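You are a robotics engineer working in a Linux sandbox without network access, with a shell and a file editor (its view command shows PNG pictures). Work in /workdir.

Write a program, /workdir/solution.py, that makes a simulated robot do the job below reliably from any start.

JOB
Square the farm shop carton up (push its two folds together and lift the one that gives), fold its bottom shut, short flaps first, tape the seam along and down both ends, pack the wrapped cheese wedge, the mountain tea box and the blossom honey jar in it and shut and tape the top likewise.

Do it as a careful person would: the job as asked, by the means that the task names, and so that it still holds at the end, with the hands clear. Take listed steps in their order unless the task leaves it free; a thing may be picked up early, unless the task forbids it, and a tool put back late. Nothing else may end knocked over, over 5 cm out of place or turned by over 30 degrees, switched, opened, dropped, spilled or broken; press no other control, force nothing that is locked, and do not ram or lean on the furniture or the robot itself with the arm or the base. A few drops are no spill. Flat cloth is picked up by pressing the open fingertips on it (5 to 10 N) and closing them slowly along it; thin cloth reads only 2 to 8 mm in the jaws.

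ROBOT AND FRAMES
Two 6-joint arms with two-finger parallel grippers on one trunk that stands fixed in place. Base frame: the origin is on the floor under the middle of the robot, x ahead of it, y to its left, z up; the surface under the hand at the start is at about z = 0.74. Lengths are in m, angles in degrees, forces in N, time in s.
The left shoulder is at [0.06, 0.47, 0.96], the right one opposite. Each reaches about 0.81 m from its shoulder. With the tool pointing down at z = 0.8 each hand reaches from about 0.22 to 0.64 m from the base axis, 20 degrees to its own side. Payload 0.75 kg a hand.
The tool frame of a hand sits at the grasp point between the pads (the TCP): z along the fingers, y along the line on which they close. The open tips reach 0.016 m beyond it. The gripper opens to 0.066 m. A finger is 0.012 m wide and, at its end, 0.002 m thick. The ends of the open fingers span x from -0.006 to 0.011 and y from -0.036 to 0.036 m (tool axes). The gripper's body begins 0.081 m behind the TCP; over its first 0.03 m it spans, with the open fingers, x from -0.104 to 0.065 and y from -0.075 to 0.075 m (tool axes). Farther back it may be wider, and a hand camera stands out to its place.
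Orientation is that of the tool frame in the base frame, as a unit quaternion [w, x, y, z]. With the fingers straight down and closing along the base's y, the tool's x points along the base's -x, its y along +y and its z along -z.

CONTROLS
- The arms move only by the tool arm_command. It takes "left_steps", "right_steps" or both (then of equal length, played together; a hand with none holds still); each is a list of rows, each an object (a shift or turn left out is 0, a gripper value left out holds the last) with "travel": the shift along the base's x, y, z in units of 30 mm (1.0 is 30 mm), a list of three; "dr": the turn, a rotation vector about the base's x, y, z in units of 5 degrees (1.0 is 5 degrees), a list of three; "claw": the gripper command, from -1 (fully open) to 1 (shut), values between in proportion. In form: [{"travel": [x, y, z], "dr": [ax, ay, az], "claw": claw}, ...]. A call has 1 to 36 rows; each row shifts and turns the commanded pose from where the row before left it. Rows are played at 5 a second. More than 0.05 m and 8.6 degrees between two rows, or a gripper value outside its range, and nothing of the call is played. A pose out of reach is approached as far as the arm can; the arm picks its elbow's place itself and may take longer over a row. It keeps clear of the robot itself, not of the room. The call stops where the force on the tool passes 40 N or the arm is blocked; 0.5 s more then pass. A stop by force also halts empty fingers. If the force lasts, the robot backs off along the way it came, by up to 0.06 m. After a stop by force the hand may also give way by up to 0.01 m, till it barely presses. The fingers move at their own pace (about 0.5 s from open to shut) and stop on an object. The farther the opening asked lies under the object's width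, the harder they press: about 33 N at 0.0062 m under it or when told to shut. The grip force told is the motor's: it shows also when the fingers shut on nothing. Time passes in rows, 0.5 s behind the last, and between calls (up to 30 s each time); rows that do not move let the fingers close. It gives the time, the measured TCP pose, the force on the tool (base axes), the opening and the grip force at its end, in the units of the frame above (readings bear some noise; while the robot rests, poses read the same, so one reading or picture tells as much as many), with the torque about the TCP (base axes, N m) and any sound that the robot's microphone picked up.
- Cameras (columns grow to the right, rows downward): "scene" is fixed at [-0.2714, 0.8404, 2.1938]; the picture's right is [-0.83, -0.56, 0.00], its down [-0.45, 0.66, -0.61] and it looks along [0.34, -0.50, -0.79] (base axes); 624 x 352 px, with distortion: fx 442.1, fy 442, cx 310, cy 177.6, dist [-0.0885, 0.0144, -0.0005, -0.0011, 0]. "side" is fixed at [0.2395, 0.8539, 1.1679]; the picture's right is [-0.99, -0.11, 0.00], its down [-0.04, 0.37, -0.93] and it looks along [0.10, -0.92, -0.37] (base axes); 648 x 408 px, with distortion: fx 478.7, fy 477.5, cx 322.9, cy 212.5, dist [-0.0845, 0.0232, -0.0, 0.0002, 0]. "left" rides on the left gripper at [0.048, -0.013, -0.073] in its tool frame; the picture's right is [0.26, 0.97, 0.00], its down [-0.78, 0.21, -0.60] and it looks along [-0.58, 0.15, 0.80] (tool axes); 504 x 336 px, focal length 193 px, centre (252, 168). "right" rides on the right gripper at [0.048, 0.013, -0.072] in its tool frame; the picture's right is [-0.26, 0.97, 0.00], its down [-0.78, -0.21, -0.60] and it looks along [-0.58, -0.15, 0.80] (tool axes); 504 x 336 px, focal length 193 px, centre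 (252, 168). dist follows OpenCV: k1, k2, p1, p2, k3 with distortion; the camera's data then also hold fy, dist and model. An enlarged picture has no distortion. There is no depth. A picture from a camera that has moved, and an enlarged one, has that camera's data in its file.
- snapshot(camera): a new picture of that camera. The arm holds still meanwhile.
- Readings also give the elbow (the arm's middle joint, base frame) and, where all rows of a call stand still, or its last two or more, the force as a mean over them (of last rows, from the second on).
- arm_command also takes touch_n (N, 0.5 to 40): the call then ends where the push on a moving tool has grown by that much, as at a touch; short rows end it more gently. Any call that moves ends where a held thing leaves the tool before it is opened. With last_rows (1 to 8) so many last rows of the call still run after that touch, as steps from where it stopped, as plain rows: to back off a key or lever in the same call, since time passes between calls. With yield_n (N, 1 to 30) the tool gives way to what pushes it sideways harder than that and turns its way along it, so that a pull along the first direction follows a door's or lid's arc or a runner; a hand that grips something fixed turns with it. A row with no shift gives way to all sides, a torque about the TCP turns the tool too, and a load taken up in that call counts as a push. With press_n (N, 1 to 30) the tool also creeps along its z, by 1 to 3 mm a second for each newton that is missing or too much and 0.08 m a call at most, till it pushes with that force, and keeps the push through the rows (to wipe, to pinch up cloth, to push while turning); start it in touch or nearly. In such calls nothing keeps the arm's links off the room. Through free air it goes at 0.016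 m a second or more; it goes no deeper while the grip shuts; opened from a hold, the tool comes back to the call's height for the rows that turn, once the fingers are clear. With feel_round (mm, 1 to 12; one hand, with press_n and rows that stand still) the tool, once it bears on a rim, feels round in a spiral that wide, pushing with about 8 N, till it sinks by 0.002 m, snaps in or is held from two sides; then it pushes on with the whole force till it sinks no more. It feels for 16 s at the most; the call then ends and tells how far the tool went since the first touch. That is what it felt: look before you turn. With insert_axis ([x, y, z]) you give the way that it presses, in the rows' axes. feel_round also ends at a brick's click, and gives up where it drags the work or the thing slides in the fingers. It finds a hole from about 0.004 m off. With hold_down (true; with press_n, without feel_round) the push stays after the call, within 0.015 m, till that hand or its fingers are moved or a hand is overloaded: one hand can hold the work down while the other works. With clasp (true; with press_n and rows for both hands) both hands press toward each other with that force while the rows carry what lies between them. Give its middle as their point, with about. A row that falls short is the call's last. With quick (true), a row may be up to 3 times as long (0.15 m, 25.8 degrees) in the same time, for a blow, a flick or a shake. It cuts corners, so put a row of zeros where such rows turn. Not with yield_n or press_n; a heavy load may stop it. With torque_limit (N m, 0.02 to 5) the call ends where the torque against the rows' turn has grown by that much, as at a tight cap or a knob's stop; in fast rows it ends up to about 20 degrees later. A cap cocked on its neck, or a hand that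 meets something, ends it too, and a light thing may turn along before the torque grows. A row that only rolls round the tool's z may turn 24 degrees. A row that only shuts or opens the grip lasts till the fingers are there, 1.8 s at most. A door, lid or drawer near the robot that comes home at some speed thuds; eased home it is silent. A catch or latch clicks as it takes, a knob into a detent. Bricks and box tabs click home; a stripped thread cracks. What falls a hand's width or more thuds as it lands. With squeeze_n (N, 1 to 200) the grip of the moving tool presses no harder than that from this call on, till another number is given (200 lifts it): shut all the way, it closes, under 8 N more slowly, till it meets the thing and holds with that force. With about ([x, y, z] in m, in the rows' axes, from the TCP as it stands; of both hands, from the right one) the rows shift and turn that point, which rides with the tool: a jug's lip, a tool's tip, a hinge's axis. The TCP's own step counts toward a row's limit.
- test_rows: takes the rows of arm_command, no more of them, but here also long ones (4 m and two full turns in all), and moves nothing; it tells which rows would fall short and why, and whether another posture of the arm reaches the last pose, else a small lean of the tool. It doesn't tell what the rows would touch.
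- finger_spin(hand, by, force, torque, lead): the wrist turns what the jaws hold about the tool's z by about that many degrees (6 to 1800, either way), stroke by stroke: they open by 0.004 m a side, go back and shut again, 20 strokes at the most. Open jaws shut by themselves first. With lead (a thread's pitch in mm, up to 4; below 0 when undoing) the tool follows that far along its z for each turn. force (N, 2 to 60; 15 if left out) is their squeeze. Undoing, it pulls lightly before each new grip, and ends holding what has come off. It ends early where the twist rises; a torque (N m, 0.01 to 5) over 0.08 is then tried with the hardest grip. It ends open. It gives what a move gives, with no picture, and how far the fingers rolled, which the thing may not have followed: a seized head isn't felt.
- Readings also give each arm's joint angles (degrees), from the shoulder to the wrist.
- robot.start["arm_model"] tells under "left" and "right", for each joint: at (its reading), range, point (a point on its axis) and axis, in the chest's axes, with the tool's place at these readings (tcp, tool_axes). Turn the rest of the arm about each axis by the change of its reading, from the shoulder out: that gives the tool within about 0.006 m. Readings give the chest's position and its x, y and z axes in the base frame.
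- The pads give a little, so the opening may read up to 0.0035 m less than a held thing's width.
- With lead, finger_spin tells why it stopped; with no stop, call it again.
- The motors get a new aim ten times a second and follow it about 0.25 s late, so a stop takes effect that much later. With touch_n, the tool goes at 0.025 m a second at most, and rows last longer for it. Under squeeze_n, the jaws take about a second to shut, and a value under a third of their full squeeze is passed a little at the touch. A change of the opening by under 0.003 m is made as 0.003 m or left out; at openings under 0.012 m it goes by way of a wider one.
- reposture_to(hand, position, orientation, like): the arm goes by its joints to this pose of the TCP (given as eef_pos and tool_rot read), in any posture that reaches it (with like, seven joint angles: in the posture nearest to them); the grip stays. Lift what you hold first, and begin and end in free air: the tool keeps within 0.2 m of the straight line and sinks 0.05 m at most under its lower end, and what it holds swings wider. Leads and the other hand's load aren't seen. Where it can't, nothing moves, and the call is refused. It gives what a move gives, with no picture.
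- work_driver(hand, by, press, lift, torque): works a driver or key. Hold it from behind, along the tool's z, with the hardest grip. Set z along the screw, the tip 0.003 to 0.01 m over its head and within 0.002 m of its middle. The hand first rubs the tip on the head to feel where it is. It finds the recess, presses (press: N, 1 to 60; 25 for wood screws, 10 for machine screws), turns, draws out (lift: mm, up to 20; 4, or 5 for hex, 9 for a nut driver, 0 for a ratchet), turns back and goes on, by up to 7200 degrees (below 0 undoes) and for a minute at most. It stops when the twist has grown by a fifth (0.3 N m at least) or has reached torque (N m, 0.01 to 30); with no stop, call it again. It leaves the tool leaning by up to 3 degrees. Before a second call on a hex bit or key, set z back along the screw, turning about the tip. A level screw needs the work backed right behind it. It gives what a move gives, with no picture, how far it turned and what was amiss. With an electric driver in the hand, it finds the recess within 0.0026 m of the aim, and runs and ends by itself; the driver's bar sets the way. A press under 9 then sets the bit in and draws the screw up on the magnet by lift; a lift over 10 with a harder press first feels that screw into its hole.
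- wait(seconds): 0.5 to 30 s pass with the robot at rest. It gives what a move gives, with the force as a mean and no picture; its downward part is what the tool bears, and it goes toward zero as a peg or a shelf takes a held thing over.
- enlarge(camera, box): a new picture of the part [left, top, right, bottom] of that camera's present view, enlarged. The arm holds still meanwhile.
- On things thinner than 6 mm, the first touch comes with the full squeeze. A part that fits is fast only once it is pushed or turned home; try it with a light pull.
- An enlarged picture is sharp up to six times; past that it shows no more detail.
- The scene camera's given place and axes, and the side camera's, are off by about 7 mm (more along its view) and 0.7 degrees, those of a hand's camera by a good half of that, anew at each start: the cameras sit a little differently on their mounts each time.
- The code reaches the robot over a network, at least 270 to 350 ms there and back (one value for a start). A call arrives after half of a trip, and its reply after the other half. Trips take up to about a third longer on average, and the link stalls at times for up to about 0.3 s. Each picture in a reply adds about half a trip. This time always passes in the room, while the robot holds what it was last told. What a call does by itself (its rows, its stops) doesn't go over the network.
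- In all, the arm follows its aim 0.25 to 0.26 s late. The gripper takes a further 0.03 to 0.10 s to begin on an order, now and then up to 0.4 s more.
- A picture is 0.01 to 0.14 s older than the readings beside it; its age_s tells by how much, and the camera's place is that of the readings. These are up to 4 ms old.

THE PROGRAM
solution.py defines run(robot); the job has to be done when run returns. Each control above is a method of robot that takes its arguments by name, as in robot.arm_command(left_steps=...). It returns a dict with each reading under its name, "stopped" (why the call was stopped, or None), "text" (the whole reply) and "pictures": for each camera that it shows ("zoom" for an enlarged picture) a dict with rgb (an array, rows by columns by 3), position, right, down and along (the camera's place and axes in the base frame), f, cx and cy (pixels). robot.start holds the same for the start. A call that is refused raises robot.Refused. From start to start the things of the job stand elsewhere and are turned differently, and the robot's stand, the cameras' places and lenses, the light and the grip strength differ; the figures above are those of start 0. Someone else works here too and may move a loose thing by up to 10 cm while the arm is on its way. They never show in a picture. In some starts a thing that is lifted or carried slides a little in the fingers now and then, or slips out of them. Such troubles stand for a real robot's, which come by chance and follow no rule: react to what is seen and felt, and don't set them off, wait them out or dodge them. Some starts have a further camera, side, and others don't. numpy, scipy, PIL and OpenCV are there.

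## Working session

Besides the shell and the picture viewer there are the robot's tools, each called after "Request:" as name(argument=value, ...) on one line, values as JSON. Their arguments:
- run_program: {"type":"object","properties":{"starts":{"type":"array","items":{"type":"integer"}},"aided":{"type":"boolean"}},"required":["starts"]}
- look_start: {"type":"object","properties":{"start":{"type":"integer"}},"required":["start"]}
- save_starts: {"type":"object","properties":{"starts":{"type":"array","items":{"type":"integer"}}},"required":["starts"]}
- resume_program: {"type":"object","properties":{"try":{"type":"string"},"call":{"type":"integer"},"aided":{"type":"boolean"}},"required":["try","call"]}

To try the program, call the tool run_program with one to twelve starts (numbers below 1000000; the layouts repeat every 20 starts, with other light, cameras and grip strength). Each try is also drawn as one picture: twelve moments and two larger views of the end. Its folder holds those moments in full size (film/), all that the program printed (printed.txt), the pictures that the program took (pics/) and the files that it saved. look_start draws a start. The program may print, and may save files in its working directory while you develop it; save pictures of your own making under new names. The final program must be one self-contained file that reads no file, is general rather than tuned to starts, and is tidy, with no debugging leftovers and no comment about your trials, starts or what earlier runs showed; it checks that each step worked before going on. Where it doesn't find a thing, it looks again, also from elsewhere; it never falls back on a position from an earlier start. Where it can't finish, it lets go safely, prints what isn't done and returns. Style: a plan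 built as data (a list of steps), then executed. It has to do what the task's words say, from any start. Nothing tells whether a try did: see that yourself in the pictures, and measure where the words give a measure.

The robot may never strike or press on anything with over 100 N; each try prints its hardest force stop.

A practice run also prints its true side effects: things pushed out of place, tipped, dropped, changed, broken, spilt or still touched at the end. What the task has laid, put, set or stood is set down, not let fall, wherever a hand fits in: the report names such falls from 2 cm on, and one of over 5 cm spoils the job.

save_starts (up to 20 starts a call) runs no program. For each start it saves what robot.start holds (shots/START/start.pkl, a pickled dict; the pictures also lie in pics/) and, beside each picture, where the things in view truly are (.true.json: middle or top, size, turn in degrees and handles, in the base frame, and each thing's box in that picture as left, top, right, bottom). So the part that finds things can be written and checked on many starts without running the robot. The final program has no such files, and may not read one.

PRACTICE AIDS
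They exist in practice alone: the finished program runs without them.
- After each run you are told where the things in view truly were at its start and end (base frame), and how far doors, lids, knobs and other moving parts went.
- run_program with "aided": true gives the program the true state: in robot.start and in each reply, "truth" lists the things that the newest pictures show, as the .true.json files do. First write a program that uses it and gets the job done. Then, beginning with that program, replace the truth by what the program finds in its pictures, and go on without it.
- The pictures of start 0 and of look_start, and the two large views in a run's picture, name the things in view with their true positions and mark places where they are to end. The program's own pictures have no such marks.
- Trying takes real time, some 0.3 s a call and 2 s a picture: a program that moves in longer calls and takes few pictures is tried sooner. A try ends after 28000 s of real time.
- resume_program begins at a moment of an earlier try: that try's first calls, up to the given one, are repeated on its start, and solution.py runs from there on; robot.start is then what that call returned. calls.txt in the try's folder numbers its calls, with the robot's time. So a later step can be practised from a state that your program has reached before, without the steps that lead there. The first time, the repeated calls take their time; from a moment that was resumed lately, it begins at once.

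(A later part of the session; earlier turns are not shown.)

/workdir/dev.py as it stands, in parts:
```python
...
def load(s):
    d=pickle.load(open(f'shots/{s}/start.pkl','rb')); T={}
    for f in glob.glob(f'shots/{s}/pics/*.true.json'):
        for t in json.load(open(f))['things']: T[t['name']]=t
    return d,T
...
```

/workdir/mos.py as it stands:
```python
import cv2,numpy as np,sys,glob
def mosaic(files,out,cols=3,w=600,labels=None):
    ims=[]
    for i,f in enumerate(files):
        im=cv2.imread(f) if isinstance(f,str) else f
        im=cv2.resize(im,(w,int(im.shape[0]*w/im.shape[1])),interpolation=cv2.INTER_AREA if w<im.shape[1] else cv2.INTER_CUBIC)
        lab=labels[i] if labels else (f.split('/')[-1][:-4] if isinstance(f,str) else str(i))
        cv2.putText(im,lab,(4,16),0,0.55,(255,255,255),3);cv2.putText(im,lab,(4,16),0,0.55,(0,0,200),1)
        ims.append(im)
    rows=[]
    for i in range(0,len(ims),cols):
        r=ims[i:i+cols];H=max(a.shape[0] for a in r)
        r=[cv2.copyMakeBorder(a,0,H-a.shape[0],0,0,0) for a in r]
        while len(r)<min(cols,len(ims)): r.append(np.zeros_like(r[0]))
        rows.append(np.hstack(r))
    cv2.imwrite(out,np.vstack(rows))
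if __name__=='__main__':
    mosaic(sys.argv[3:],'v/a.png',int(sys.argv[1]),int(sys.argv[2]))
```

```bash
cd /workdir; for e in 9 10 11 13 17 18; do echo "#### e$e"; cat x/e$e.py; done
```

```text
#### e9
def run(robot):
    b=boot(robot,10); b.view('s',cams=('scene',)); c=cpos(b); x0=c[0]; yl=c[1]+0.11; yr=yl-0.37
    RL=frame(dirv(-90,24),x=[0,-1,0]); ol=(0.008,0,0.016)
    RR=frame(dirv(90,12),y=[0,1,0]); o=(0.0025,-0.033,0.016)
    b.go(right=tip([x0,yr-0.02,0.80],RR,o),left=tip([x0,yl+0.006,0.86],frame(dirv(-90,10),x=[-1,0,0]),ol))
    b.go(left=[tip([x0,yl+0.006,0.82],RL,ol),tip([x0,yl+0.006,0.76],RL,ol)],right=tip([x0,yr-0.01,0.76],RR,o),hold=1)
    b.go(left=tip([x0,yl+0.006,0.75],RL,ol),right=tip([x0,yr-0.01,0.748],RR,o),v=0.005,hold=1)
    b.go(left=tip([x0,yl+0.006,0.7405],RL,ol),right=tip([x0,yr-0.01,0.748],RR,o),v=0.005,free='r')
    for d in (0.016,0.022,0.03,0.04):
        b.go(right=tip([x0,yr+d,0.748],RR,o),v=0.006,hold=1,free='')
        b.go(right=tip([x0,yr+d,0.77],RR,o),v=0.005,hold=1,free=''); b.view('l%d'%(d*1000),cams=('right',))
        if ang(b)>4: break
        b.go(right=tip([x0,yr+d,0.748],RR,o),v=0.005,hold=1,free='')
    else: return
    yh=cpos(b)[1]-0.11
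    def at(a):
        r=np.radians(a); dy=np.interp(a,[10,30,60,90,130],[d-0.008,0.008,0.004,-0.003,-0.012]); dz=np.interp(a,[10,45],[0,-0.012])
        return tip([x0,yh-0.15*np.cos(r)+dy,0.743+0.15*np.sin(r)+dz],RR,o)
    for seg in ((20,30,40),(50,60),(70,80)): b.go(right=[at(a) for a in seg],v=0.01,free=''); b.state('')
    b.go(left=[tip([x0,yl+0.012,0.755],RL,ol),tip([x0,yl+0.14,0.82],RL,ol)],free=''); b.view('80',[x0,0,0.82],cams=('scene','side'))
    for seg in ((90,100),(110,120),(125,130)): b.go(right=[at(a) for a in seg],v=0.01,hold=1,free=''); b.state('')
    b.view('130',[x0,0,0.82],cams=('scene','side'))
    for seg in ((120,110),(100,90)): b.go(right=[at(a) for a in seg],v=0.01,hold=1,free=''); b.state('')
    p,R=at(90); b.go(right=(p+[0,-0.01,0.012],R),v=0.005,hold=2,free=''); b.state('')
    b.go(right=(p+[0,-0.04,0.06],R),v=0.005,hold=2,free=''); b.view('free',[x0,0,0.82],cams=('scene','side'))
    b.r=b.rb.wait(seconds=10); cfit(b)
#### e10
def run(robot):
    b=boot(robot,10); wall(b); x0=0.378; yl=0.105; d=0.04
    RL=frame(dirv(-90,24),x=[0,-1,0]); ol=(0.008,0,0.016)
    RR=frame(dirv(90,12),y=[0,1,0]); o=(0.0025,-0.033,0.016)
    yh=-0.004-0.11
    def at(a):
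        r=np.radians(a); dy=np.interp(a,[10,30,60,90,130],[d-0.012,0.008,0.004,-0.003,-0.012]); dz=np.interp(a,[10,45],[0,-0.012])
        return tip([x0,yh-0.15*np.cos(r)+dy,0.743+0.15*np.sin(r)+dz],RR,o)
    for seg in ((20,30,40),(50,60),(70,80)): b.go(right=[at(a) for a in seg],v=0.01,free=''); wall(b)
    b.view('80',[x0,0,0.82],cams=('scene','side'))
    b.go(left=[tip([x0,yl+0.012,0.755],RL,ol),tip([x0,yl+0.14,0.82],RL,ol)],free=''); wall(b)
    for seg in ((90,100),(110,120),(125,130)): b.go(right=[at(a) for a in seg],v=0.01,hold=1,free=''); wall(b)
    b.view('130',[x0,0,0.82],cams=('scene','side'))
    for seg in ((120,110),(100,90)): b.go(right=[at(a) for a in seg],v=0.01,hold=1,free=''); wall(b)
    p,R=at(90); b.go(right=(p+[0,-0.01,0.012],R),v=0.005,hold=2,free=''); wall(b)
    b.go(right=(p+[0,-0.04,0.06],R),v=0.005,hold=2,free=''); b.view('free',[x0,0,0.82],cams=('scene','side'))
    b.r=b.rb.wait(seconds=10); cfit(b)
#### e11
def run(robot):
    b=boot(robot,10); x0=0.378; Rn=np.c_[[0,1,0],[0,0,1.],[1,0,0]]; b.mem['dry']=(A([0.381,-0.04,0.818]),Rn,90)
    p,R=b.goal('right')
    b.go(right=(p+[0,0.008,-0.011],R),v=0.005,hold=2,free=''); wall(b)
    b.go(right=[(p+[0,-0.04,0.03],R),(p+[0,-0.08,0.06],R),(p+[0,-0.1,0.1],R)],v=0.008,hold=2,free=''); c,R,th=cfit(b)
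    a=np.degrees(np.arctan2(R[1,2],R[0,2])); R0=Rz(a)@Rn; off=(0,0.016,-0.02)
    W=clasp_both(c,R0,0.113+0.05,0,off)
    b.go(left=(W['left'][0]+[0,0.03,0.06],W['left'][1]),right=(W['right'][0]+[0,-0.05,0.12],W['right'][1]))
    both(b,[W,clasp_both(c,R0,0.113+0.012,0,off)],hold=2); both(b,[clasp_both(c,R0,0.113+0.005,0,off)],v=0.005,hold=1)
    half=0.113-0.009
    both(b,[clasp_both(c,R0,half,0,off)],v=0.004,hold=2,free=''); b.view('clasp',c,cams=('scene','side')); cfit(b)
    c1=A([0.39,-0.05,0.91])
    both(b,[clasp_both(c+[0,0,0.03],R0,half,0,off),clasp_both(c1,Rn,half,0,off)],v=0.015,free=''); cfit(b)
    both(b,[clasp_both(c1,Ry(k)@Rn,half,0,off) for k in range(10,91,10)],w=6,free=''); cfit(b); R1=Ry(90)@Rn; b.view('air',c1,cams=('scene','side'))
    c3=A([0.39,-0.05,0.8665])
    both(b,[clasp_both(c3,R1,half,0,off)],v=0.005,hold=2,free=''); cfit(b)
    both(b,[clasp_both(c3,R1,0.113+0.01,0,off)],v=0.005,free=''); both(b,[clasp_both(c3+[0,0,0.03],R1,0.113+0.06,10,off)],v=0.015)
    b.mem['dry']=(c3,R1,90); c,R,th=cfit(b); b.view('stood',c3,cams=('scene','side'))
    b.go(left=([0.33,0.2,1.03],DOWN),right=([0.33,-0.27,1.03],DOWN))
#### e13
def run(robot):
    b=boot(robot,10); b.mem['dry']=(A([0.393,-0.055,0.8665]),np.c_[[0.05,1,0],[1,-0.05,0.],[0,0,-1]],90); c,R,th=cfit(b); zh=0.9135
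    X=unit([R[0,0],R[1,0],0]); a=np.degrees(np.arctan2(X[1],X[0]))
    def at(u,z,t): return {h:tip([*(c+X*s*(0.113-u))[:2],zh+z],lean(a+(180 if s>0 else 0),t,a-90)) for h,s in(('left',1),('right',-1))}
    W=at(-0.04,0.08,30); b.go(left=(*W['left'],0.0),right=(*W['right'],0.0)); both(b,[at(-0.012,0.06,30)],hold=2)
    for u,z,t in((0.0,0.06,30),(0.012,0.058,30),(0.03,0.052,30),(0.05,0.025,25),(0.052,0.003,20),(0.048,-0.012,18),(0.043,-0.024,15)):
        both(b,[at(u,z,t)],v=0.006,hold=1,free=''); cfit(b)
    b.view('in',c+[0,0,0.04],cams=('scene','side'))
    both(b,[at(0.05,0.0,20)],v=0.008,free=''); cfit(b)
    both(b,[at(0.045,0.04,25),at(0.02,0.09,30)],v=0.01); cfit(b)
    b.r=b.rb.wait(seconds=10); cfit(b); b.view('short',c+[0,0,0.04],cams=('scene','side'))
#### e17
def run(robot):
    b=boot(robot,10); b.mem['dry']=(A([0.393,-0.055,0.8665]),np.c_[[0.05,1,0],[1,-0.05,0.],[0,0,-1]],90); c,R,th=cfit(b)
    X=unit([R[0,0],R[1,0],0]); a=np.degrees(np.arctan2(X[1],X[0])); zh=0.9135
    def at(u,z,t): return {h:tip([*(c+X*s*(0.113-u))[:2],zh+z],lean(a+(180 if s>0 else 0),t,a-90)) for h,s in(('left',1),('right',-1))}
    b.verbose=False; IN=[at(0.05,0.003,20),at(0.043,-0.024,15),at(0.03,-0.038,8)]; OUT=IN[::-1][1:]+[at(0.045,0.03,20)]
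    for k in range(2): b.r=b.rb.wait(seconds=30)
    flaps(b,'in'); both(b,OUT,v=0.015); flaps(b,'80s')
    for k in range(4): both(b,IN+OUT,v=0.015,free='')
    flaps(b,'4x')
    both(b,IN+[at(0.02,-0.04,0),at(0.014,-0.04,-6)],v=0.01,hold=2,free=''); flaps(b,'in'); b.r=b.rb.wait(seconds=20); flaps(b,'in')
    both(b,[at(0.03,-0.036,6),at(0.043,-0.024,15),at(0.05,0.0,20),at(0.045,0.04,25),at(0.02,0.09,30)],v=0.015); c,R,th=cfit(b); b.verbose=True
    b.go(left=([0.33,0.2,1.05],DOWN,0.04))
    a=np.degrees(np.arctan2(R[1,0],R[0,0]))-90; p0=c+Rz(a)@[-0.0765,0,0]; p0[2]=0.938; c1=A([0.37,-0.03,0.938]); p1=c1+[0,-0.0765,0]
    R0=Rz(a-90)@DOWN
    b.go(right=[([0.35,-0.15,1.05],lean(55,10,-20),0.04),(p0+[0,0,0.09],lean(55,10,a-90)),(p0+[0,0,0.06],R0),(p0,R0)],hold=2); b.grip('right',0,squeeze_n=15); b.grip('right',0); cfit(b)
    cc=A([c[0],c[1],0.938])
    b.go(right=[(cc+(c1-cc)*k+Rz(a+(90-a)*k)@[-0.0765,0,0],Rz((a-90)*(1-k))@DOWN) for k in np.arange(1,10)/9],w=5,hold=2); cfit(b)
    b.grip('right',0.03,squeeze_n=200); b.go(right=(p1+[0,0,0.09],lean(50,12,0)))
    b.mem['dry']=(A([0.37,-0.03,0.8665]),np.c_[[-1,0,0],[0,1,0.],[0,0,-1]],90); c,R,th=cfit(b); F=cframe(c,R); at=long_way(c,F,0.9175)
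    W=at(0,0.06,0.06,35,35); up=A([0,0.04,0.04]); dn=A([0,-0.04,0.04])
    b.go(left=[([0.33,0.17,1.04],lean(-90,15,-90)),(W['left'][0]+up,W['left'][1])],right=[([0.37,-0.18,1.04],lean(90,20,45),0.0),(W['right'][0]+dn,W['right'][1])])
    both(b,[at(-10,0.062,0.062,35,35)],hold=2)
    for L in ([at(10,0.062,0.062,35,35),at(25,0.064,0.064,35,35)],[at(45,0.062,0.06,35,35)],[at(60,0.058,0.055,35,38)],[at(75,0.056,0.05,33,40,-0.02,0.02,10)],[at(90,0.055,0.05,25,40,-0.045,0.045,20)]):
        both(b,L,v=0.006,w=4,hold=1,free=''); cfit(b)
        if abs(b.F('left')[1]-b.F('right')[1])>42: return
    b.view('both',c+[0,0,0.04],cams=('scene','side'))
    both(b,[at(90,0.055,0.05,12,40,-0.06,0.06,25,-0.002),at(90,0.055,0.05,0,40,-0.07,0.06,30,-0.004)],v=0.006,w=4,hold=1,free=''); cfit(b)
    W=at(90,0.055,0.05,0,40,-0.07,0.06,30,0.06); b.go(right=[W['right'],([0.36,-0.3,1.02],DOWN,0.066)]); cfit(b)
    b.view('hold',c+[0,0,0.04],cams=('scene','side','left'))
#### e18
def run(robot):
    b=boot(robot,10); T=[-1,0,0]; p,R=b.goal('left'); b.go(left=(p+[0.008,0,-0.004],R),v=0.004,hold=1,free='')
    takegun(b); b.mem['dry']=(A([0.368,-0.04,0.8665]),np.c_[[-1,0,0],[0,1,0.],[0,0,-1]],90); c,R,th=cfit(b); y=c[1]; xw=c[0]+0.113; zt=0.9195
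    b.go(right=jline(b,'right',gunat(b,[xw+0.03,y-0.16,0.91],T,80)),w=8,v=0.04,hold=2,free=''); inhand(b)
    b.go(right=[gunat(b,[xw+0.035,y-0.08,0.88],T,80),gunat(b,[xw+0.035,y,0.87],T,80)],v=0.015,hold=2); inhand(b)
    b.go(right=gunat(b,[xw+0.025,y,0.87],T,80),v=0.015,hold=2); inhand(b); b.view('pre',[xw,y,0.92],0.15,cams=('right','scene','side'))
```

```bash
cd /workdir; for e in 26 28 29; do echo "#### e$e"; cat x/e$e.py; done; echo; cat dry.py; echo; cat cal1.py; echo; cat cal2.py; grep -l -i push x/e[1-7].py
```

```text
#### e26
def run(robot):
    b=boot(robot,10); T=[-1,0,0]; b.load['right']=(0.2,A([0.04,0,0.05])); y=-0.044; xw=0.4835; xn=0.2555; zt=0.9185; b.at['right']=b.mem['r']
    V=lambda tag,x,cams=('scene',): (inhand(b),cfit(b),b.view(tag,[x,y,0.90],0.12,cams=cams))
    W=lambda x,z,psi,F=(0,0,0):(*gunat(b,[x,y,z],T,psi),None,F)
    p,R=b.goal('left'); b.go(left=[(p+[0,0,0.04],R),(p+[0,0.15,0.07],R),([0.42,0.14,1.0],lean(-70,30,-135))],v=0.015,free='')
    b.go(right=[W(0.38,zt+0.012,66,(0,0,-7)),W(0.29,zt+0.012,40,(0,0,-7))],v=0.006,w=3,hold=1,free=''); V('near',0.33)
    R=lean(-70,35,-160); b.go(left=[tip([0.45,-0.03,zt+0.05],R),(*tip([0.45,-0.03,zt+0.01],R),0.03)],hold=2); b.go(left=(*tip([0.45,-0.03,zt],R),None,(0,0,-14)),v=0.003,hold=2,free='')
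    b.go(right=[W(xn+0.005,zt+0.012,25,(0,0,-6)),W(xn-0.008,zt+0.008,15,(4,0,-4)),W(xn-0.012,zt-0.004,10,(6,0,0))],v=0.004,w=3,hold=1,free=''); V('edge',xn,('scene','side'))
    b.go(right=[W(xn-0.012,zt-0.045,10,(6,0,0))],v=0.004,w=3,hold=1,free=''); V('wall',xn,('scene','side'))
    for psi in (30,45,55):
        b.go(right=[W(xn-0.012,zt-0.045,psi,(2,0,0))],v=0.004,w=3,hold=1,free=''); b.say(b.r['text'].split('chest axes')[-1][60:],b.r.get('sound')); V('cut%d'%psi,xn,('side',))
    b.go(right=[W(xn-0.04,zt-0.03,50),W(xn-0.04,zt+0.05,50)],v=0.006,w=3,hold=1,free=''); V('away',xn,('scene','side'))
#### e28
def run(robot):
    b=boot(robot,10); T=[-1,0,0]; y=-0.042; xw=0.4835; xn=0.2555; zt=0.9185; b.at['right']=b.mem['r']
    V=lambda tag,x,cams=('scene',): (b.say('   mean',b.r.get('right_mean force')),inhand(b))
    W=lambda x,z,psi,F=(0,0,0):(*gunat(b,[x,y,z],T,psi),None,F)
    b.go(right=[W(xn-0.005,zt+0.012,33,(0,0,-6)),W(xn-0.022,zt+0.005,28),W(xn-0.02,zt-0.018,15)],v=0.004,w=3,hold=4,free=''); V('edge',xn)
    for f in (0,4,8,12,16): b.go(right=[W(xn-0.012,zt-0.018,15,(f,0,0))],v=0.004,w=3,hold=4,free=''); V('wall',xn)
    for z in (0.03,0.04,0.05,0.06): b.go(right=[W(xn-0.012,zt-z,15,(16,0,0))],v=0.004,w=3,hold=4,free=''); V('wall',xn)
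    for psi in (35,45,50,55): b.go(right=[W(xn-0.012,zt-0.06,psi,(3,0,0))],v=0.004,w=3,hold=1,free='')
    b.go(right=[W(xn-0.04,zt-0.03,50),W(xn-0.04,zt+0.05,50)],v=0.01,w=3,hold=1,free='')
    b.go(right=jline(b,'right',gunat(b,[0.33,-0.3,0.98],T,60)),free='')
    p,R=b.goal('left'); b.go(left=[(p+[0,0,0.06],R),([0.3,0.05,1.03],lean(-70,20,-80)),([0.19,-0.02,0.96],lean(-40,20,0),0.066)],hold=2); b.view('end',None,cams=('left',))
#### e29
def run(robot):
    b=boot(robot,10); T=[-1,0,0]; b.load['right']=(0.2,A([0.04,0,0.05])); y=-0.047; xw=0.4835; xn=0.2565; zt=0.9185; b.at['right']=b.mem['r']
    V=lambda tag,x,cams=('scene',): (inhand(b),b.view(tag,[x,y,0.90],0.1,cams=cams))
    def W(x,z,psi,F=(0,0,0),d=0):
        p,R=gunat(b,[x,y,z],T,psi); return p,rv([0,d,0])@R,None,F
    p,R=b.goal('left'); b.go(left=(p+[0,0,-0.006],R),v=0.004,hold=1,free='')
    b.go(right=W(xw+0.012,0.878,78),v=0.004,hold=2); inhand(b); G,r=b.mem['G'],b.mem['r']
    for d in (0,4,8,12,16):
        b.mem['G'],b.mem['r']=G,r; b.go(right=W(xw+0.012,0.878,78,(-6,0,0),d),v=0.003,w=1,hold=4,free=''); b.say('  d',d,b.r['right_mean force'],b.r['left_mean force']); h='rip' in b.r['text'].split('chest axes')[-1]; inhand(b)
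        if h: break
    V('wall',xw); b.mem['G'],b.mem['r']=G,r; d+=2
    for z in (0.89,0.9,0.91): b.mem['G'],b.mem['r']=G,r; b.go(right=W(xw+0.012,z,78,(-6,0,0),d),v=0.003,w=1,hold=2,free=''); inhand(b)
    b.go(right=W(xw+0.012,0.92,76,(-2,0,0)),v=0.003,w=1,hold=2,free=''); V('up',xw)
    b.go(right=[W(xw+0.008,0.931,74),W(xw-0.005,0.931,72,(0,0,-8)),W(xw-0.09,0.93,66,(0,0,-9))],v=0.004,hold=1,free=''); V('mid',xw-0.05)

import sys,os,runpy,pickle,numpy as np
from dev import load
d,T=load(10); T['red tape gun']={'name':'red tape gun','centre':[0.394,-0.536,0.769],'yaw':10.0,'tilt':0,'handles':[[0.305,-0.569,0.769]]}; G=runpy.run_path('solution.py'); os.makedirs('/tmp/dry',exist_ok=True); os.chdir('/tmp/dry')
class Rb:
    Refused=ValueError
    def __init__(s):
        s.r=dict(d,truth=list(T.values()),stopped=None)
        if G.get('RES'):
            st=pickle.loads(G['RES'])[1]; s.r['truth']=list(st['T'].values())
            for h in('left','right'): s.set(h,*st['cmd'][h],st['aim'][h])
        s.start=dict(s.r)
    def set(s,h,p,R,near):
        q=G['ik'](h,p,R,near); assert q is not None,(h,p)
        s.r[h+'_eef_pos']=p; s.r[h+'_tool_rot']=G['R2q'](R); s.r[h+'_joint angles']=np.insert(q*G['SG'][h],2,0)
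    def arm_command(s,**k):
        for h in('left','right'):
            for row in k.get(h+'_steps',[]):
                s.set(h,np.array(s.r[h+'_eef_pos'])+0.03*np.array(row.get('travel',[0,0,0])),G['rv'](5*np.array(row.get('dr',[0,0,0])))@G['q2R'](s.r[h+'_tool_rot']),G['joints'](s.r,h))
        return dict(s.r)
    def wait(s,**k): return dict(s.r)
    def snapshot(s,camera): return {"truth":[],'pictures':d['pictures']}
    def enlarge(s,camera,box): return {'pictures':{'zoom':d['pictures'][camera]}}
try: G['run'](Rb())
finally:
    for l in open('log.txt'):
        if ' q [' in l: print(l.split(' e [')[0],l.split(' q ')[1],end='')
        elif 'LIMIT' in l: print(l,end='')

import sys; sys.path.insert(0,'x')
from kin import *
from dev import *
from scipy.optimize import least_squares
from scipy.ndimage import map_coordinates
def warm(rgb):
    f=cv2.GaussianBlur(rgb.astype(np.float32),(0,0),0.6); return (f[...,0]-f[...,2])
def flat_edges(t):
    a=np.radians(t['yaw']); u=np.array([np.cos(a),np.sin(a),0]); v=np.array([-u[1],u[0],0]); o=np.array(t['centre']);o[2]=0
    P=lambda a,b,z:o+u*a+v*b+[0,0,z]
    return P
def fitpose(pic,P,dims=(-0.110,0.258,0.1265,0.1195)):
    u0,u1,hl,hs=dims
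    rgb=pic['rgb'];W=warm(rgb); f=rgb.astype(np.float32); ch=(f[...,0]-f[...,2])/(f[...,0]+f[...,2]+10)
    hsv=cv2.cvtColor(rgb,cv2.COLOR_RGB2HSV)
    m=((ch>0.17)&(ch<0.5)&(hsv[...,0]>=10)&(hsv[...,0]<=20)).astype(np.float32); dark=cv2.dilate((f.max(2)<70).astype(np.uint8),np.ones((5,5)))>0
    R0=np.array([pic['right'],pic['down'],pic['along']]).T
    def cam(x):
        R=rv(x[:3])@R0; c=dict(pic); c.update(position=pic['position']+x[3:6]/100,right=R[:,0],down=R[:,1],along=R[:,2]); return c
    S=[];N=[]
    def seg(A,B,n,out):
        for s in (np.arange(n)+0.5)/n: S.append(A+(B-A)*s); N.append(out)
    U=P(1,0,0)-P(0,0,0);V=P(0,1,0)-P(0,0,0)
    for s in (1,-1):
        seg(P(0.05,s*hl,0.7525),P(0.25,s*hl,0.7525),20,V*s)
        seg(P(u0,s*0.058,0.747),P(u0,s*0.115,0.747),7,-U); seg(P(u1-0.003,s*0.058,0.7525),P(u1-0.003,s*0.12,0.7525),7,U)
        seg(P(-0.10,s*hl,0.7435),P(0.03,s*hl,0.7435),12,V*s)
    S=np.array(S);N=np.array(N)
    def samp(im,q): return map_coordinates(im,[q[...,1],q[...,0]],order=1,mode='nearest')
    best=None; ms=cv2.GaussianBlur(m,(0,0),2)
    for a in np.arange(-10,10.1,1):
        for b in np.arange(-10,10.1,1):
            x=np.r_[R0@[a,b,0],0,0,0];c=cam(x)
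            sc=(samp(ms,proj(c,S-N*0.015))-samp(ms,proj(c,S+N*0.015))).sum()
            if best is None or sc>best[0]: best=(sc,x)
    x=best[1]
    for r in (14,10,6,3,3):
        c=cam(x); q=proj(c,S); T=np.cross(N,[0,0,1]); t=proj(c,S+T*0.001)-q; n=np.c_[t[:,1],-t[:,0]]; n/=np.linalg.norm(n,axis=1)[:,None]
        n*=np.sign(((proj(c,S+N*0.001)-q)*n).sum(1))[:,None]
        k=np.arange(-r-1,r+1.01,0.25); Q=q[:,None]+k[None,:,None]*n[:,None]
        pr=samp(W,Q); g=pr[:,:-8]-pr[:,8:]; kk=k[4:-4]; i=g.argmax(1); 
        wgt=np.clip(g-0.6*g.max(1)[:,None],0,None)*(np.abs(kk[None]-kk[i][:,None])<2); off=(wgt*kk).sum(1)/(wgt.sum(1)+1e-9)
        e=q+n*off[:,None]
        ok=(g.max(1)>12)&(e[:,0]>2)&(e[:,0]<501)&(e[:,1]>2)&(e[:,1]<333)&(samp(dark.astype(np.float32),e+n*1)<0.1)&(samp(m,e-n*3)>0.5)
        fun=lambda x:np.r_[((proj(cam(x),S)-e)*n).sum(1)[ok],x[3:]*0.1]
        sol=least_squares(fun,x,loss='soft_l1',f_scale=0.5 if r<7 else 2); x=sol.x
    res=sol.fun[:-3]
    return cam(x),x,np.median(np.abs(res)),ok,(S,n,e,ok),np.sqrt(np.diag(np.linalg.inv(sol.jac.T@sol.jac+1e-9*np.eye(6))))*0.5
if __name__=='__main__':
  np.set_printoptions(precision=2,suppress=True,linewidth=150)
  for s in (10,19,7):
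    t,LOG=pickle.load(open(f'runs/004_start{s}/cal.pkl','rb')); P=flat_edges(t); ims=[]
    for L in LOG:
        c,x,r,ok,obs,sd=fitpose(L['pic'],P); L.update(cam=c,x=x,res=r,obs=obs,sd=sd)
        im=L['pic']['rgb'][:,:,::-1].copy()
        draw(im,c,[P(-0.11,0.1265,0.745),P(0.255,0.1265,0.7525),P(0.255,-0.1265,0.7525),P(-0.11,-0.1265,0.745)]); ims.append(im)
    print(s,np.array([L['res'] for L in LOG]))
    pickle.dump((t,LOG),open(f'v/cal{s}.pkl','wb'))
    if s==10: mosaic(ims[::5],'v/a.png',5,380)

import sys; sys.path.insert(0,'x')
from kin import *
from dev import *
from scipy.optimize import least_squares
np.set_printoptions(precision=2,suppress=True,linewidth=170)
def grav(h,q):
    p,R,O,A=fk(h,q,True); e=O[2];w=O[3]
    ms=[(0.8,(O[0]+e)/2+ (e-O[0])*0.2,2),(0.32,e+(w-e)*0.35,3),(0.41,e+(w-e)*0.8,4),(0.12,w+R[:,2]*0.04,5),(0.6,w+R[:,2]*0.11-R[:,0]*0.02,6)]
    return np.array([sum(A[j]@np.cross(c-O[j],[0,0,-9.81*m]) for m,c,k in ms if k>j) for j in range(6)])
for s in (10,19,7):
  t,LOG=pickle.load(open(f'v/cal{s}.pkl','rb'))
  for h in ('right','left'):
    Ls=[L for L in LOG if L['h']==h]
    for a,b in zip(Ls[:-1],Ls[1:]): b['dir']=np.sign(b['q']-a['q'])
    Ls=[L for L in Ls[1:] if L['obs'][3].sum()>45 and L['res']<0.4]
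    for L in Ls: L['q']=ik(h,L['p'],L['R'],L['q']); L['g']=grav(h,L['q'])
    def cam(L,x,use):
        q=L['q']+x[:6]
        if 'g' in use: q=q+x[12:18]*L['g']
        if 'b' in use: q=q+x[18:24]*L['dir']
        if 's' in use: q=q+x[24:30]*np.tanh(L['g']/0.05)
        if 'k' in use: q=q+x[30:36]*(L['q']-np.array([30*(1 if h=='right' else -1),10,90,0,80,0]))/100
        p,R=fk(h,q); c=dict(L['pic']); Rc=L['R'].T@np.array([c['right'],c['down'],c['along']]).T; pc=L['R'].T@(c['position']-L['p'])
        Rc=R@rv(x[6:9])@Rc
        c.update(position=p+R@(pc+x[9:12]/1000),right=Rc[:,0],down=Rc[:,1],along=Rc[:,2]); return c
    for use in ('','g','gb','gbs','gbk'):
        def fun(x):
            out=[]
            for L in Ls:
                S,n,e,ok=L['obs']; out.append(((proj(cam(L,x,use),S[ok][::3])-e[ok][::3])*n[ok][::3]).sum(1))
            return np.r_[np.concatenate(out),x*np.r_[[0.1]*6,[3]*3,[0.5]*3,[0.5]*24]]
        sol=least_squares(fun,np.zeros(36),loss='soft_l1',f_scale=0.7,max_nfev=15); x=sol.x
        print(s,h,len(Ls),use,'med %.2f rms %.2f'%(np.median(np.abs(sol.fun[:-36])),np.std(sol.fun[:-36])),'off',x[:6],'cam',x[6:12],*[(k,x[12+6*i:18+6*i]) for i,k in enumerate('gbsk') if k in use and use!='g'])
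x/e2.py
```

```bash
cd /workdir; cat > lst.py <<'E'
from dev import *
for s in range(20):
    d,T=load(s)
    def f(n):
        t=T.get(n)
        return '   --    --   -- ' if t is None else '%.2f %5.2f %4.0f'%(t['centre'][0],t['centre'][1],t.get('yaw',0))
    names=list(T)
    g=lambda w:[n for n in names if w in n and 'flap' not in n and 'wall' not in n][:1] or ['']
    print('%2d'%s,'|'.join(f(g(w)[0]) for w in ('carton','cheese','tea','jar','gun','leaf')), 'side' in d['pictures'], np.round(d['pictures']['scene']['position'],1), d['pictures']['scene']['rgb'].shape[:2], [round(T[g(w)[0]]['centre'][2],3) for w in ('cheese','tea','jar') if g(w)[0]])
d,T=load(0)
for k,v in T.items(): print(k,v)
E
python3 lst.py
```

```text
 0 0.41 -0.09 -112|0.31  0.32 -118|0.45  0.15   60|0.26  0.13  -87|0.36 -0.51   28|0.66 -0.18  -91 True [-0.3  0.8  2.2] (352, 624) [0.76, 0.76, 0.771]
 1 0.35 -0.31  -94|0.31  0.01 -160|0.40 -0.13   22|0.57 -0.03   46|   --    --   -- |   --    --   --  True [ 0.2 -0.9  1.4] (352, 624) [0.76, 0.76, 0.771]
 2 0.47 -0.09  -98|0.25  0.13  143|0.39  0.21  -94|0.46  0.08   82|   --    --   -- |   --    --   --  True [0.4 0.7 1.4] (352, 624) [0.76, 0.76, 0.771]Traceback (most recent call last):
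  File "/workdir/lst.py", line 9, in <module>
    print('%2d'%s,'|'.join(f(g(w)[0]) for w in ('carton','cheese','tea','jar','gun','leaf')), 'side' in d['pictures'], np.round(d['pictures']['scene']['position'],1), d['pictures']['scene']['rgb'].shape[:2], [round(T[g(w)[0]]['centre'][2],3) for w in ('cheese','tea','jar') if g(w)[0]])
                  ~~~~~~~~^^^^^^^^^^^^^^^^^^^^^^^^^^^^^^^^^^^^^^^^^^^^^^^^^^^^^^^^^^^^^^^^^^
  File "/workdir/lst.py", line 9, in <genexpr>
    print('%2d'%s,'|'.join(f(g(w)[0]) for w in ('carton','cheese','tea','jar','gun','leaf')), 'side' in d['pictures'], np.round(d['pictures']['scene']['position'],1), d['pictures']['scene']['rgb'].shape[:2], [round(T[g(w)[0]]['centre'][2],3) for w in ('cheese','tea','jar') if g(w)[0]])
                           ~^^^^^^^^^
  File "/workdir/lst.py", line 6, in f
    return '   --    --   -- ' if t is None else '%.2f %5.2f %4.0f'%(t['centre'][0],t['centre'][1],t.get('yaw',0))
                                                                     ~^^^^^^^^^^
KeyError: 'centre'
```

```bash
cd /workdir; cat > lst.py <<'E'
from dev import *
for s in range(20):
    d,T=load(s)
    def f(n):
        t=T.get(n)
        return '   --    --   -- ' if t is None or 'centre' not in t else '%.2f %5.2f %4.0f'%(t['centre'][0],t['centre'][1],t.get('yaw',0))
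    names=list(T)
    g=lambda w:[n for n in names if w in n and 'flap' not in n and 'wall' not in n][:1] or ['']
    print('%2d'%s,'|'.join(f(g(w)[0]) for w in ('carton','cheese','tea','jar','gun','leaf')), int('side' in d['pictures']), np.round(d['pictures']['scene']['position'],1), [round(T[g(w)[0]].get('centre',[0,0,0])[2],3) for w in ('cheese','tea','jar') if g(w)[0]])
d,T=load(0)
for k,v in T.items(): print(k,{a:b for a,b in v.items() if a!='name'})
d,T=load(3)
for k,v in T.items():
    if 'centre' not in v: print(k,v)
E
python3 lst.py; cat x/e2.py; cat runs/041_start10/printed.txt | tail -20; ls runs/041_start10
```

```text
 0 0.41 -0.09 -112|0.31  0.32 -118|0.45  0.15   60|0.26  0.13  -87|0.36 -0.51   28|0.66 -0.18  -91 1 [-0.3  0.8  2.2] [0.76, 0.76, 0.771]
 1 0.35 -0.31  -94|0.31  0.01 -160|0.40 -0.13   22|0.57 -0.03   46|   --    --   -- |   --    --   --  1 [ 0.2 -0.9  1.4] [0.76, 0.76, 0.771]
 2 0.47 -0.09  -98|0.25  0.13  143|0.39  0.21  -94|0.46  0.08   82|   --    --   -- |   --    --   --  1 [0.4 0.7 1.4] [0.76, 0.76, 0.771]
 3    --    --   -- |0.38  0.01  -59|0.61  0.06   54|0.50  0.01  -97|   --    --   -- |0.69 -0.28  -90 1 [-0.1  0.6  1.7] [0.76, 0.76, 0.771]
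 4 0.30 -0.18  -84|0.40  0.15   57|0.56 -0.07 -159|0.28  0.18  -70|   --    --   -- |   --    --   --  1 [ 0.1 -0.8  1.5] [0.76, 0.76, 0.771]
 5 0.31 -0.17  -93|0.35  0.14  111|0.50  0.14  -84|0.38 -0.01  144|   --    --   -- |   --    --   --  1 [0.6 0.5 1.6] [0.76, 0.76, 0.771]
 6 0.48 -0.08 -110|0.35  0.39  157|0.50  0.23   86|0.30  0.19   35|0.35 -0.43   15|   --    --   --  1 [ 0.2 -0.5  1.6] [0.76, 0.76, 0.771]
 7 0.38 -0.12  -90|0.43  0.13  156|0.33  0.27  179|0.33  0.03   93|   --    --   -- |   --    --   --  1 [ 0.1 -0.7  1.4] [0.76, 0.76, 0.771]
 8 0.36 -0.26 -128|0.40  0.01   82|0.52  0.07  -74|0.30 -0.07   18|   --    --   -- |0.65 -0.31 -101 1 [-0.1  0.6  1.7] [0.76, 0.76, 0.771]
 9 0.33 -0.17  -90|0.39  0.15    7|0.40  0.01   12|0.53  0.06 -175|0.34 -0.59   10|0.68 -0.25  -90 1 [-0.2  0.9  2.1] [0.76, 0.76, 0.771]
10 0.38 -0.12  -90|0.38  0.28 -153|0.53  0.11 -171|0.38  0.11 -175|   --    --   -- |   --    --   --  1 [ 0.3 -0.8  1.4] [0.76, 0.76, 0.771]
11 0.33 -0.18  -89|0.32  0.06   24|0.52  0.16 -149|0.45  0.04   46|0.57 -0.61   18|0.75 -0.21 -107 1 [0.5 0.5 1.5] [0.76, 0.76, 0.771]
12 0.33 -0.15  -70|0.58  0.14  -60|0.46  0.07 -114|0.29  0.07   18|   --    --   -- |   --    --   --  1 [ 0.7 -0.7  1.5] [0.76, 0.76, 0.771]
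13 0.29 -0.16 -102|0.32  0.04  -30|0.49 -0.06   52|0.39  0.21  -17|0.41 -0.60  -13|0.68 -0.25  -87 1 [0.5 0.6 1.5] [0.76, 0.76, 0.771]
14 0.47 -0.26  -85|0.42  0.09  -38|0.54  0.04  -91|0.31  0.06  177|   --    --   -- |   --    --   --  1 [0.  0.4 1.9] [0.76, 0.76, 0.771]
15 0.42 -0.26 -123|0.30  0.19  165|0.51  0.03  -99|0.38  0.02   24|   --    --   -- |   --    --   --  1 [ 0.1 -0.8  1.4] [0.76, 0.76, 0.771]
16 0.38 -0.17  -60|0.31  0.19  -11|0.51  0.05   50|0.40  0.03   53|   --    --   -- |0.74 -0.22  -89 1 [ 0.  -0.8  1.4] [0.76, 0.76, 0.771]
17 0.32 -0.22  -82|0.32  0.06   91|0.62 -0.06  -18|0.41 -0.05   38|0.40 -0.59    4|0.70 -0.36  -93 1 [-0.1  0.4  1.8] [0.76, 0.76, 0.771]
18 0.36 -0.15 -106|0.39  0.27 -126|0.42  0.04 -153|0.27  0.08  117|   --    --   -- |   --    --   --  1 [ 0.2 -0.8  1.4] [0.76, 0.76, 0.771]
19 0.38 -0.12  -90|0.48  0.16  -16|0.57  0.04  -99|0.41  0.04   22|0.39 -0.54   10|0.73 -0.20  -90 1 [0.7 0.5 1.9] [0.76, 0.76, 0.771]
farm shop carton {'centre': [0.41, -0.09, 0.742], 'size': [0.22, 0.101, 0.004], 'yaw': -112.0, 'tilt': 0, 'foot_top_z': [0.74, 0.743], 'box': [108, 62, 127, 115]}
wrapped cheese wedge {'centre': [0.308, 0.318, 0.76], 'size': [0.12, 0.052, 0.04], 'yaw': -118.0, 'tilt': 0, 'foot_top_z': [0.74, 0.78], 'box': [283, 2, 356, 86]}
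farm shop carton inside {'top': [0.369, -0.073, 0.818], 'size': [0.208, 0.138], 'yaw': -112.0}
mountain tea box {'centre': [0.448, 0.152, 0.76], 'size': [0.11, 0.052, 0.04], 'yaw': 60.0, 'tilt': 0, 'foot_top_z': [0.74, 0.78], 'box': [159, 74, 232, 143]}
blossom honey jar {'centre': [0.26, 0.132, 0.771], 'size': [0.052, 0.052, 0.062], 'yaw': -87.0, 'tilt': 0, 'foot_top_z': [0.74, 0.802]}
farm shop carton back bottom flap {'centre': [0.272, -0.195, 0.751], 'handles': [[0.231, -0.217, 0.751]], 'moves': 'turns', 'axis': [-0.37, -0.93, 0.0], 'pivot': [0.307, -0.21, 0.751], 'now': 0.0, 'shut_open': [90.0, 0.0]}
farm shop carton front bottom flap {'centre': [0.328, -0.056, 0.742], 'handles': [[0.314, -0.012, 0.742]], 'moves': 'turns', 'axis': [0.37, 0.93, 0.0], 'pivot': [0.363, -0.071, 0.742], 'now': 0.0, 'shut_open': [90.0, 0.0], 'box': [114, 0, 139, 62]}
farm shop carton back wall {'centre': [0.354, -0.229, 0.751], 'moves': 'turns', 'axis': [-0.93, 0.37, 0.0], 'pivot': [0.313, -0.331, 0.749], 'now': 178.0, 'shut_open': [90.0, 0.0]}
farm shop carton left bottom flap {'centre': [0.345, -0.025, 0.748], 'handles': [[0.308, -0.036, 0.749]], 'moves': 'turns', 'axis': [-0.37, -0.93, 0.03], 'pivot': [0.38, -0.039, 0.748], 'now': 0.0, 'shut_open': [90.0, 0.0], 'box': [11, 0, 137, 66]}
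farm shop carton left wall {'centre': [0.423, -0.057, 0.748], 'moves': 'turns', 'axis': [-0.93, 0.37, 0.0], 'pivot': [0.395, -0.127, 0.749], 'now': 2.0, 'shut_open': [90.0, 0.0], 'box': [0, 0, 125, 114]}
farm shop carton back top flap {'centre': [0.436, -0.262, 0.751], 'handles': [[0.464, -0.273, 0.751]], 'moves': 'turns', 'axis': [0.37, 0.93, 0.0], 'pivot': [0.401, -0.247, 0.751], 'now': 0.0, 'shut_open': [90.0, 0.0]}
farm shop carton front top flap {'centre': [0.493, -0.123, 0.742], 'handles': [[0.52, -0.134, 0.742]], 'moves': 'turns', 'axis': [-0.37, -0.93, 0.0], 'pivot': [0.457, -0.108, 0.742], 'now': 0.0, 'shut_open': [90.0, 0.0], 'box': [0, 63, 109, 118]}
farm shop carton left top flap {'centre': [0.502, -0.089, 0.748], 'handles': [[0.53, -0.1, 0.748]], 'moves': 'turns', 'axis': [0.37, 0.93, -0.03], 'pivot': [0.467, -0.074, 0.748], 'now': 0.0, 'shut_open': [90.0, 0.0], 'box': [2, 62, 108, 123]}
leaflet {'centre': [0.66, -0.177, 0.873], 'size': [0.42, 0.193, 0.265], 'yaw': -91.0, 'tilt': 0, 'foot_top_z': [0.74, 1.005], 'box': [13, 197, 89, 334]}
red tape gun {'centre': [0.365, -0.506, 0.769], 'size': [0.307, 0.125, 0.058], 'yaw': 28.0, 'tilt': 0, 'foot_top_z': [0.74, 0.798], 'handles': [[0.291, -0.565, 0.769]]}
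farm shop carton inside {'name': 'farm shop carton inside', 'top': [0.343, -0.194, 0.818], 'size': [0.208, 0.138], 'yaw': -103.0}
A=np.array
tip=lambda p,R,o=(0,0,0.016):(A(p)-R@A(o),R)
def tiltR(a,sg,**k):
    a=np.radians(a); return [0,sg*np.sin(a),-np.cos(a)]
def run(robot):
    b=boot(robot,10)
    x0=0.375; yl=-0.015; yh=-0.235; C=[0.375,-0.18,0.8]
    J=Rz(-50)@DOWN
    b.go(left=[([0.384,0.109,0.88],J),([0.384,0.109,0.82],J)],hold=2)
    b.go(left=([0.384,0.109,0.785],J),v=0.01,hold=1); b.grip('left',0.03)
    b.go(left=[([0.384,0.109,0.88],J),([0.30,0.39,0.88],DOWN),([0.30,0.39,0.81],DOWN)])
    b.go(left=([0.30,0.39,0.785],DOWN),v=0.01); b.grip('left',0.066)
    b.go(left=([0.30,0.39,0.9],DOWN))
    RL=frame(tiltR(45,-1),x=[0,1,0]); ol=(0.008,0,0.016)
    RR=frame(tiltR(17,1),y=[0,1,0]); o=(0.0025,-0.033,0.016)
    b.go(left=tip([x0,yl+0.012,0.88],RL,ol)+(0,),right=tip([x0,-0.40,0.86],RR,o))
    b.go(left=tip([x0,yl+0.012,0.76],RL,ol),right=tip([x0,-0.40,0.76],RR,o),v=0.02,hold=1)
    b.go(left=tip([x0,yl+0.012,0.748],RL,ol),right=tip([x0,-0.40,0.748],RR,o),v=0.005)
    b.go(left=tip([x0,yl+0.012,0.738],RL,ol),right=tip([x0,-0.40,0.742],RR,o),v=0.005,free='r')
    for d in (0.0,-0.008,-0.012,-0.016,-0.02):
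        b.go(right=tip([x0,-0.385-d,0.742],RR,o),v=0.005,hold=1,free=''); b.state('')
    b.view('push',C,cams=('left','right'))
    yh+=0.008
    for a in (5,10,20,35,50,70,90,100):
        r=0.140
        b.go(right=tip([x0,yh-r*np.cos(np.radians(a)),0.742+(r-0.015*a/90)*np.sin(np.radians(a))],RR,o),v=0.008,hold=1,free='')
        b.view('a%d'%a,C,cams=('scene','left','right') if a in(20,50,90) else ('side',))
    b.go(right=tip([x0,-0.28,0.93],RR,o),v=0.01)
    b.view('rel',C)
calls.txt
film
film.png
log.txt
pics
printed.txt
solution.py
state.pkl
v00_wall_scene.png
v01_up_scene.png
v02_mid_scene.png
```

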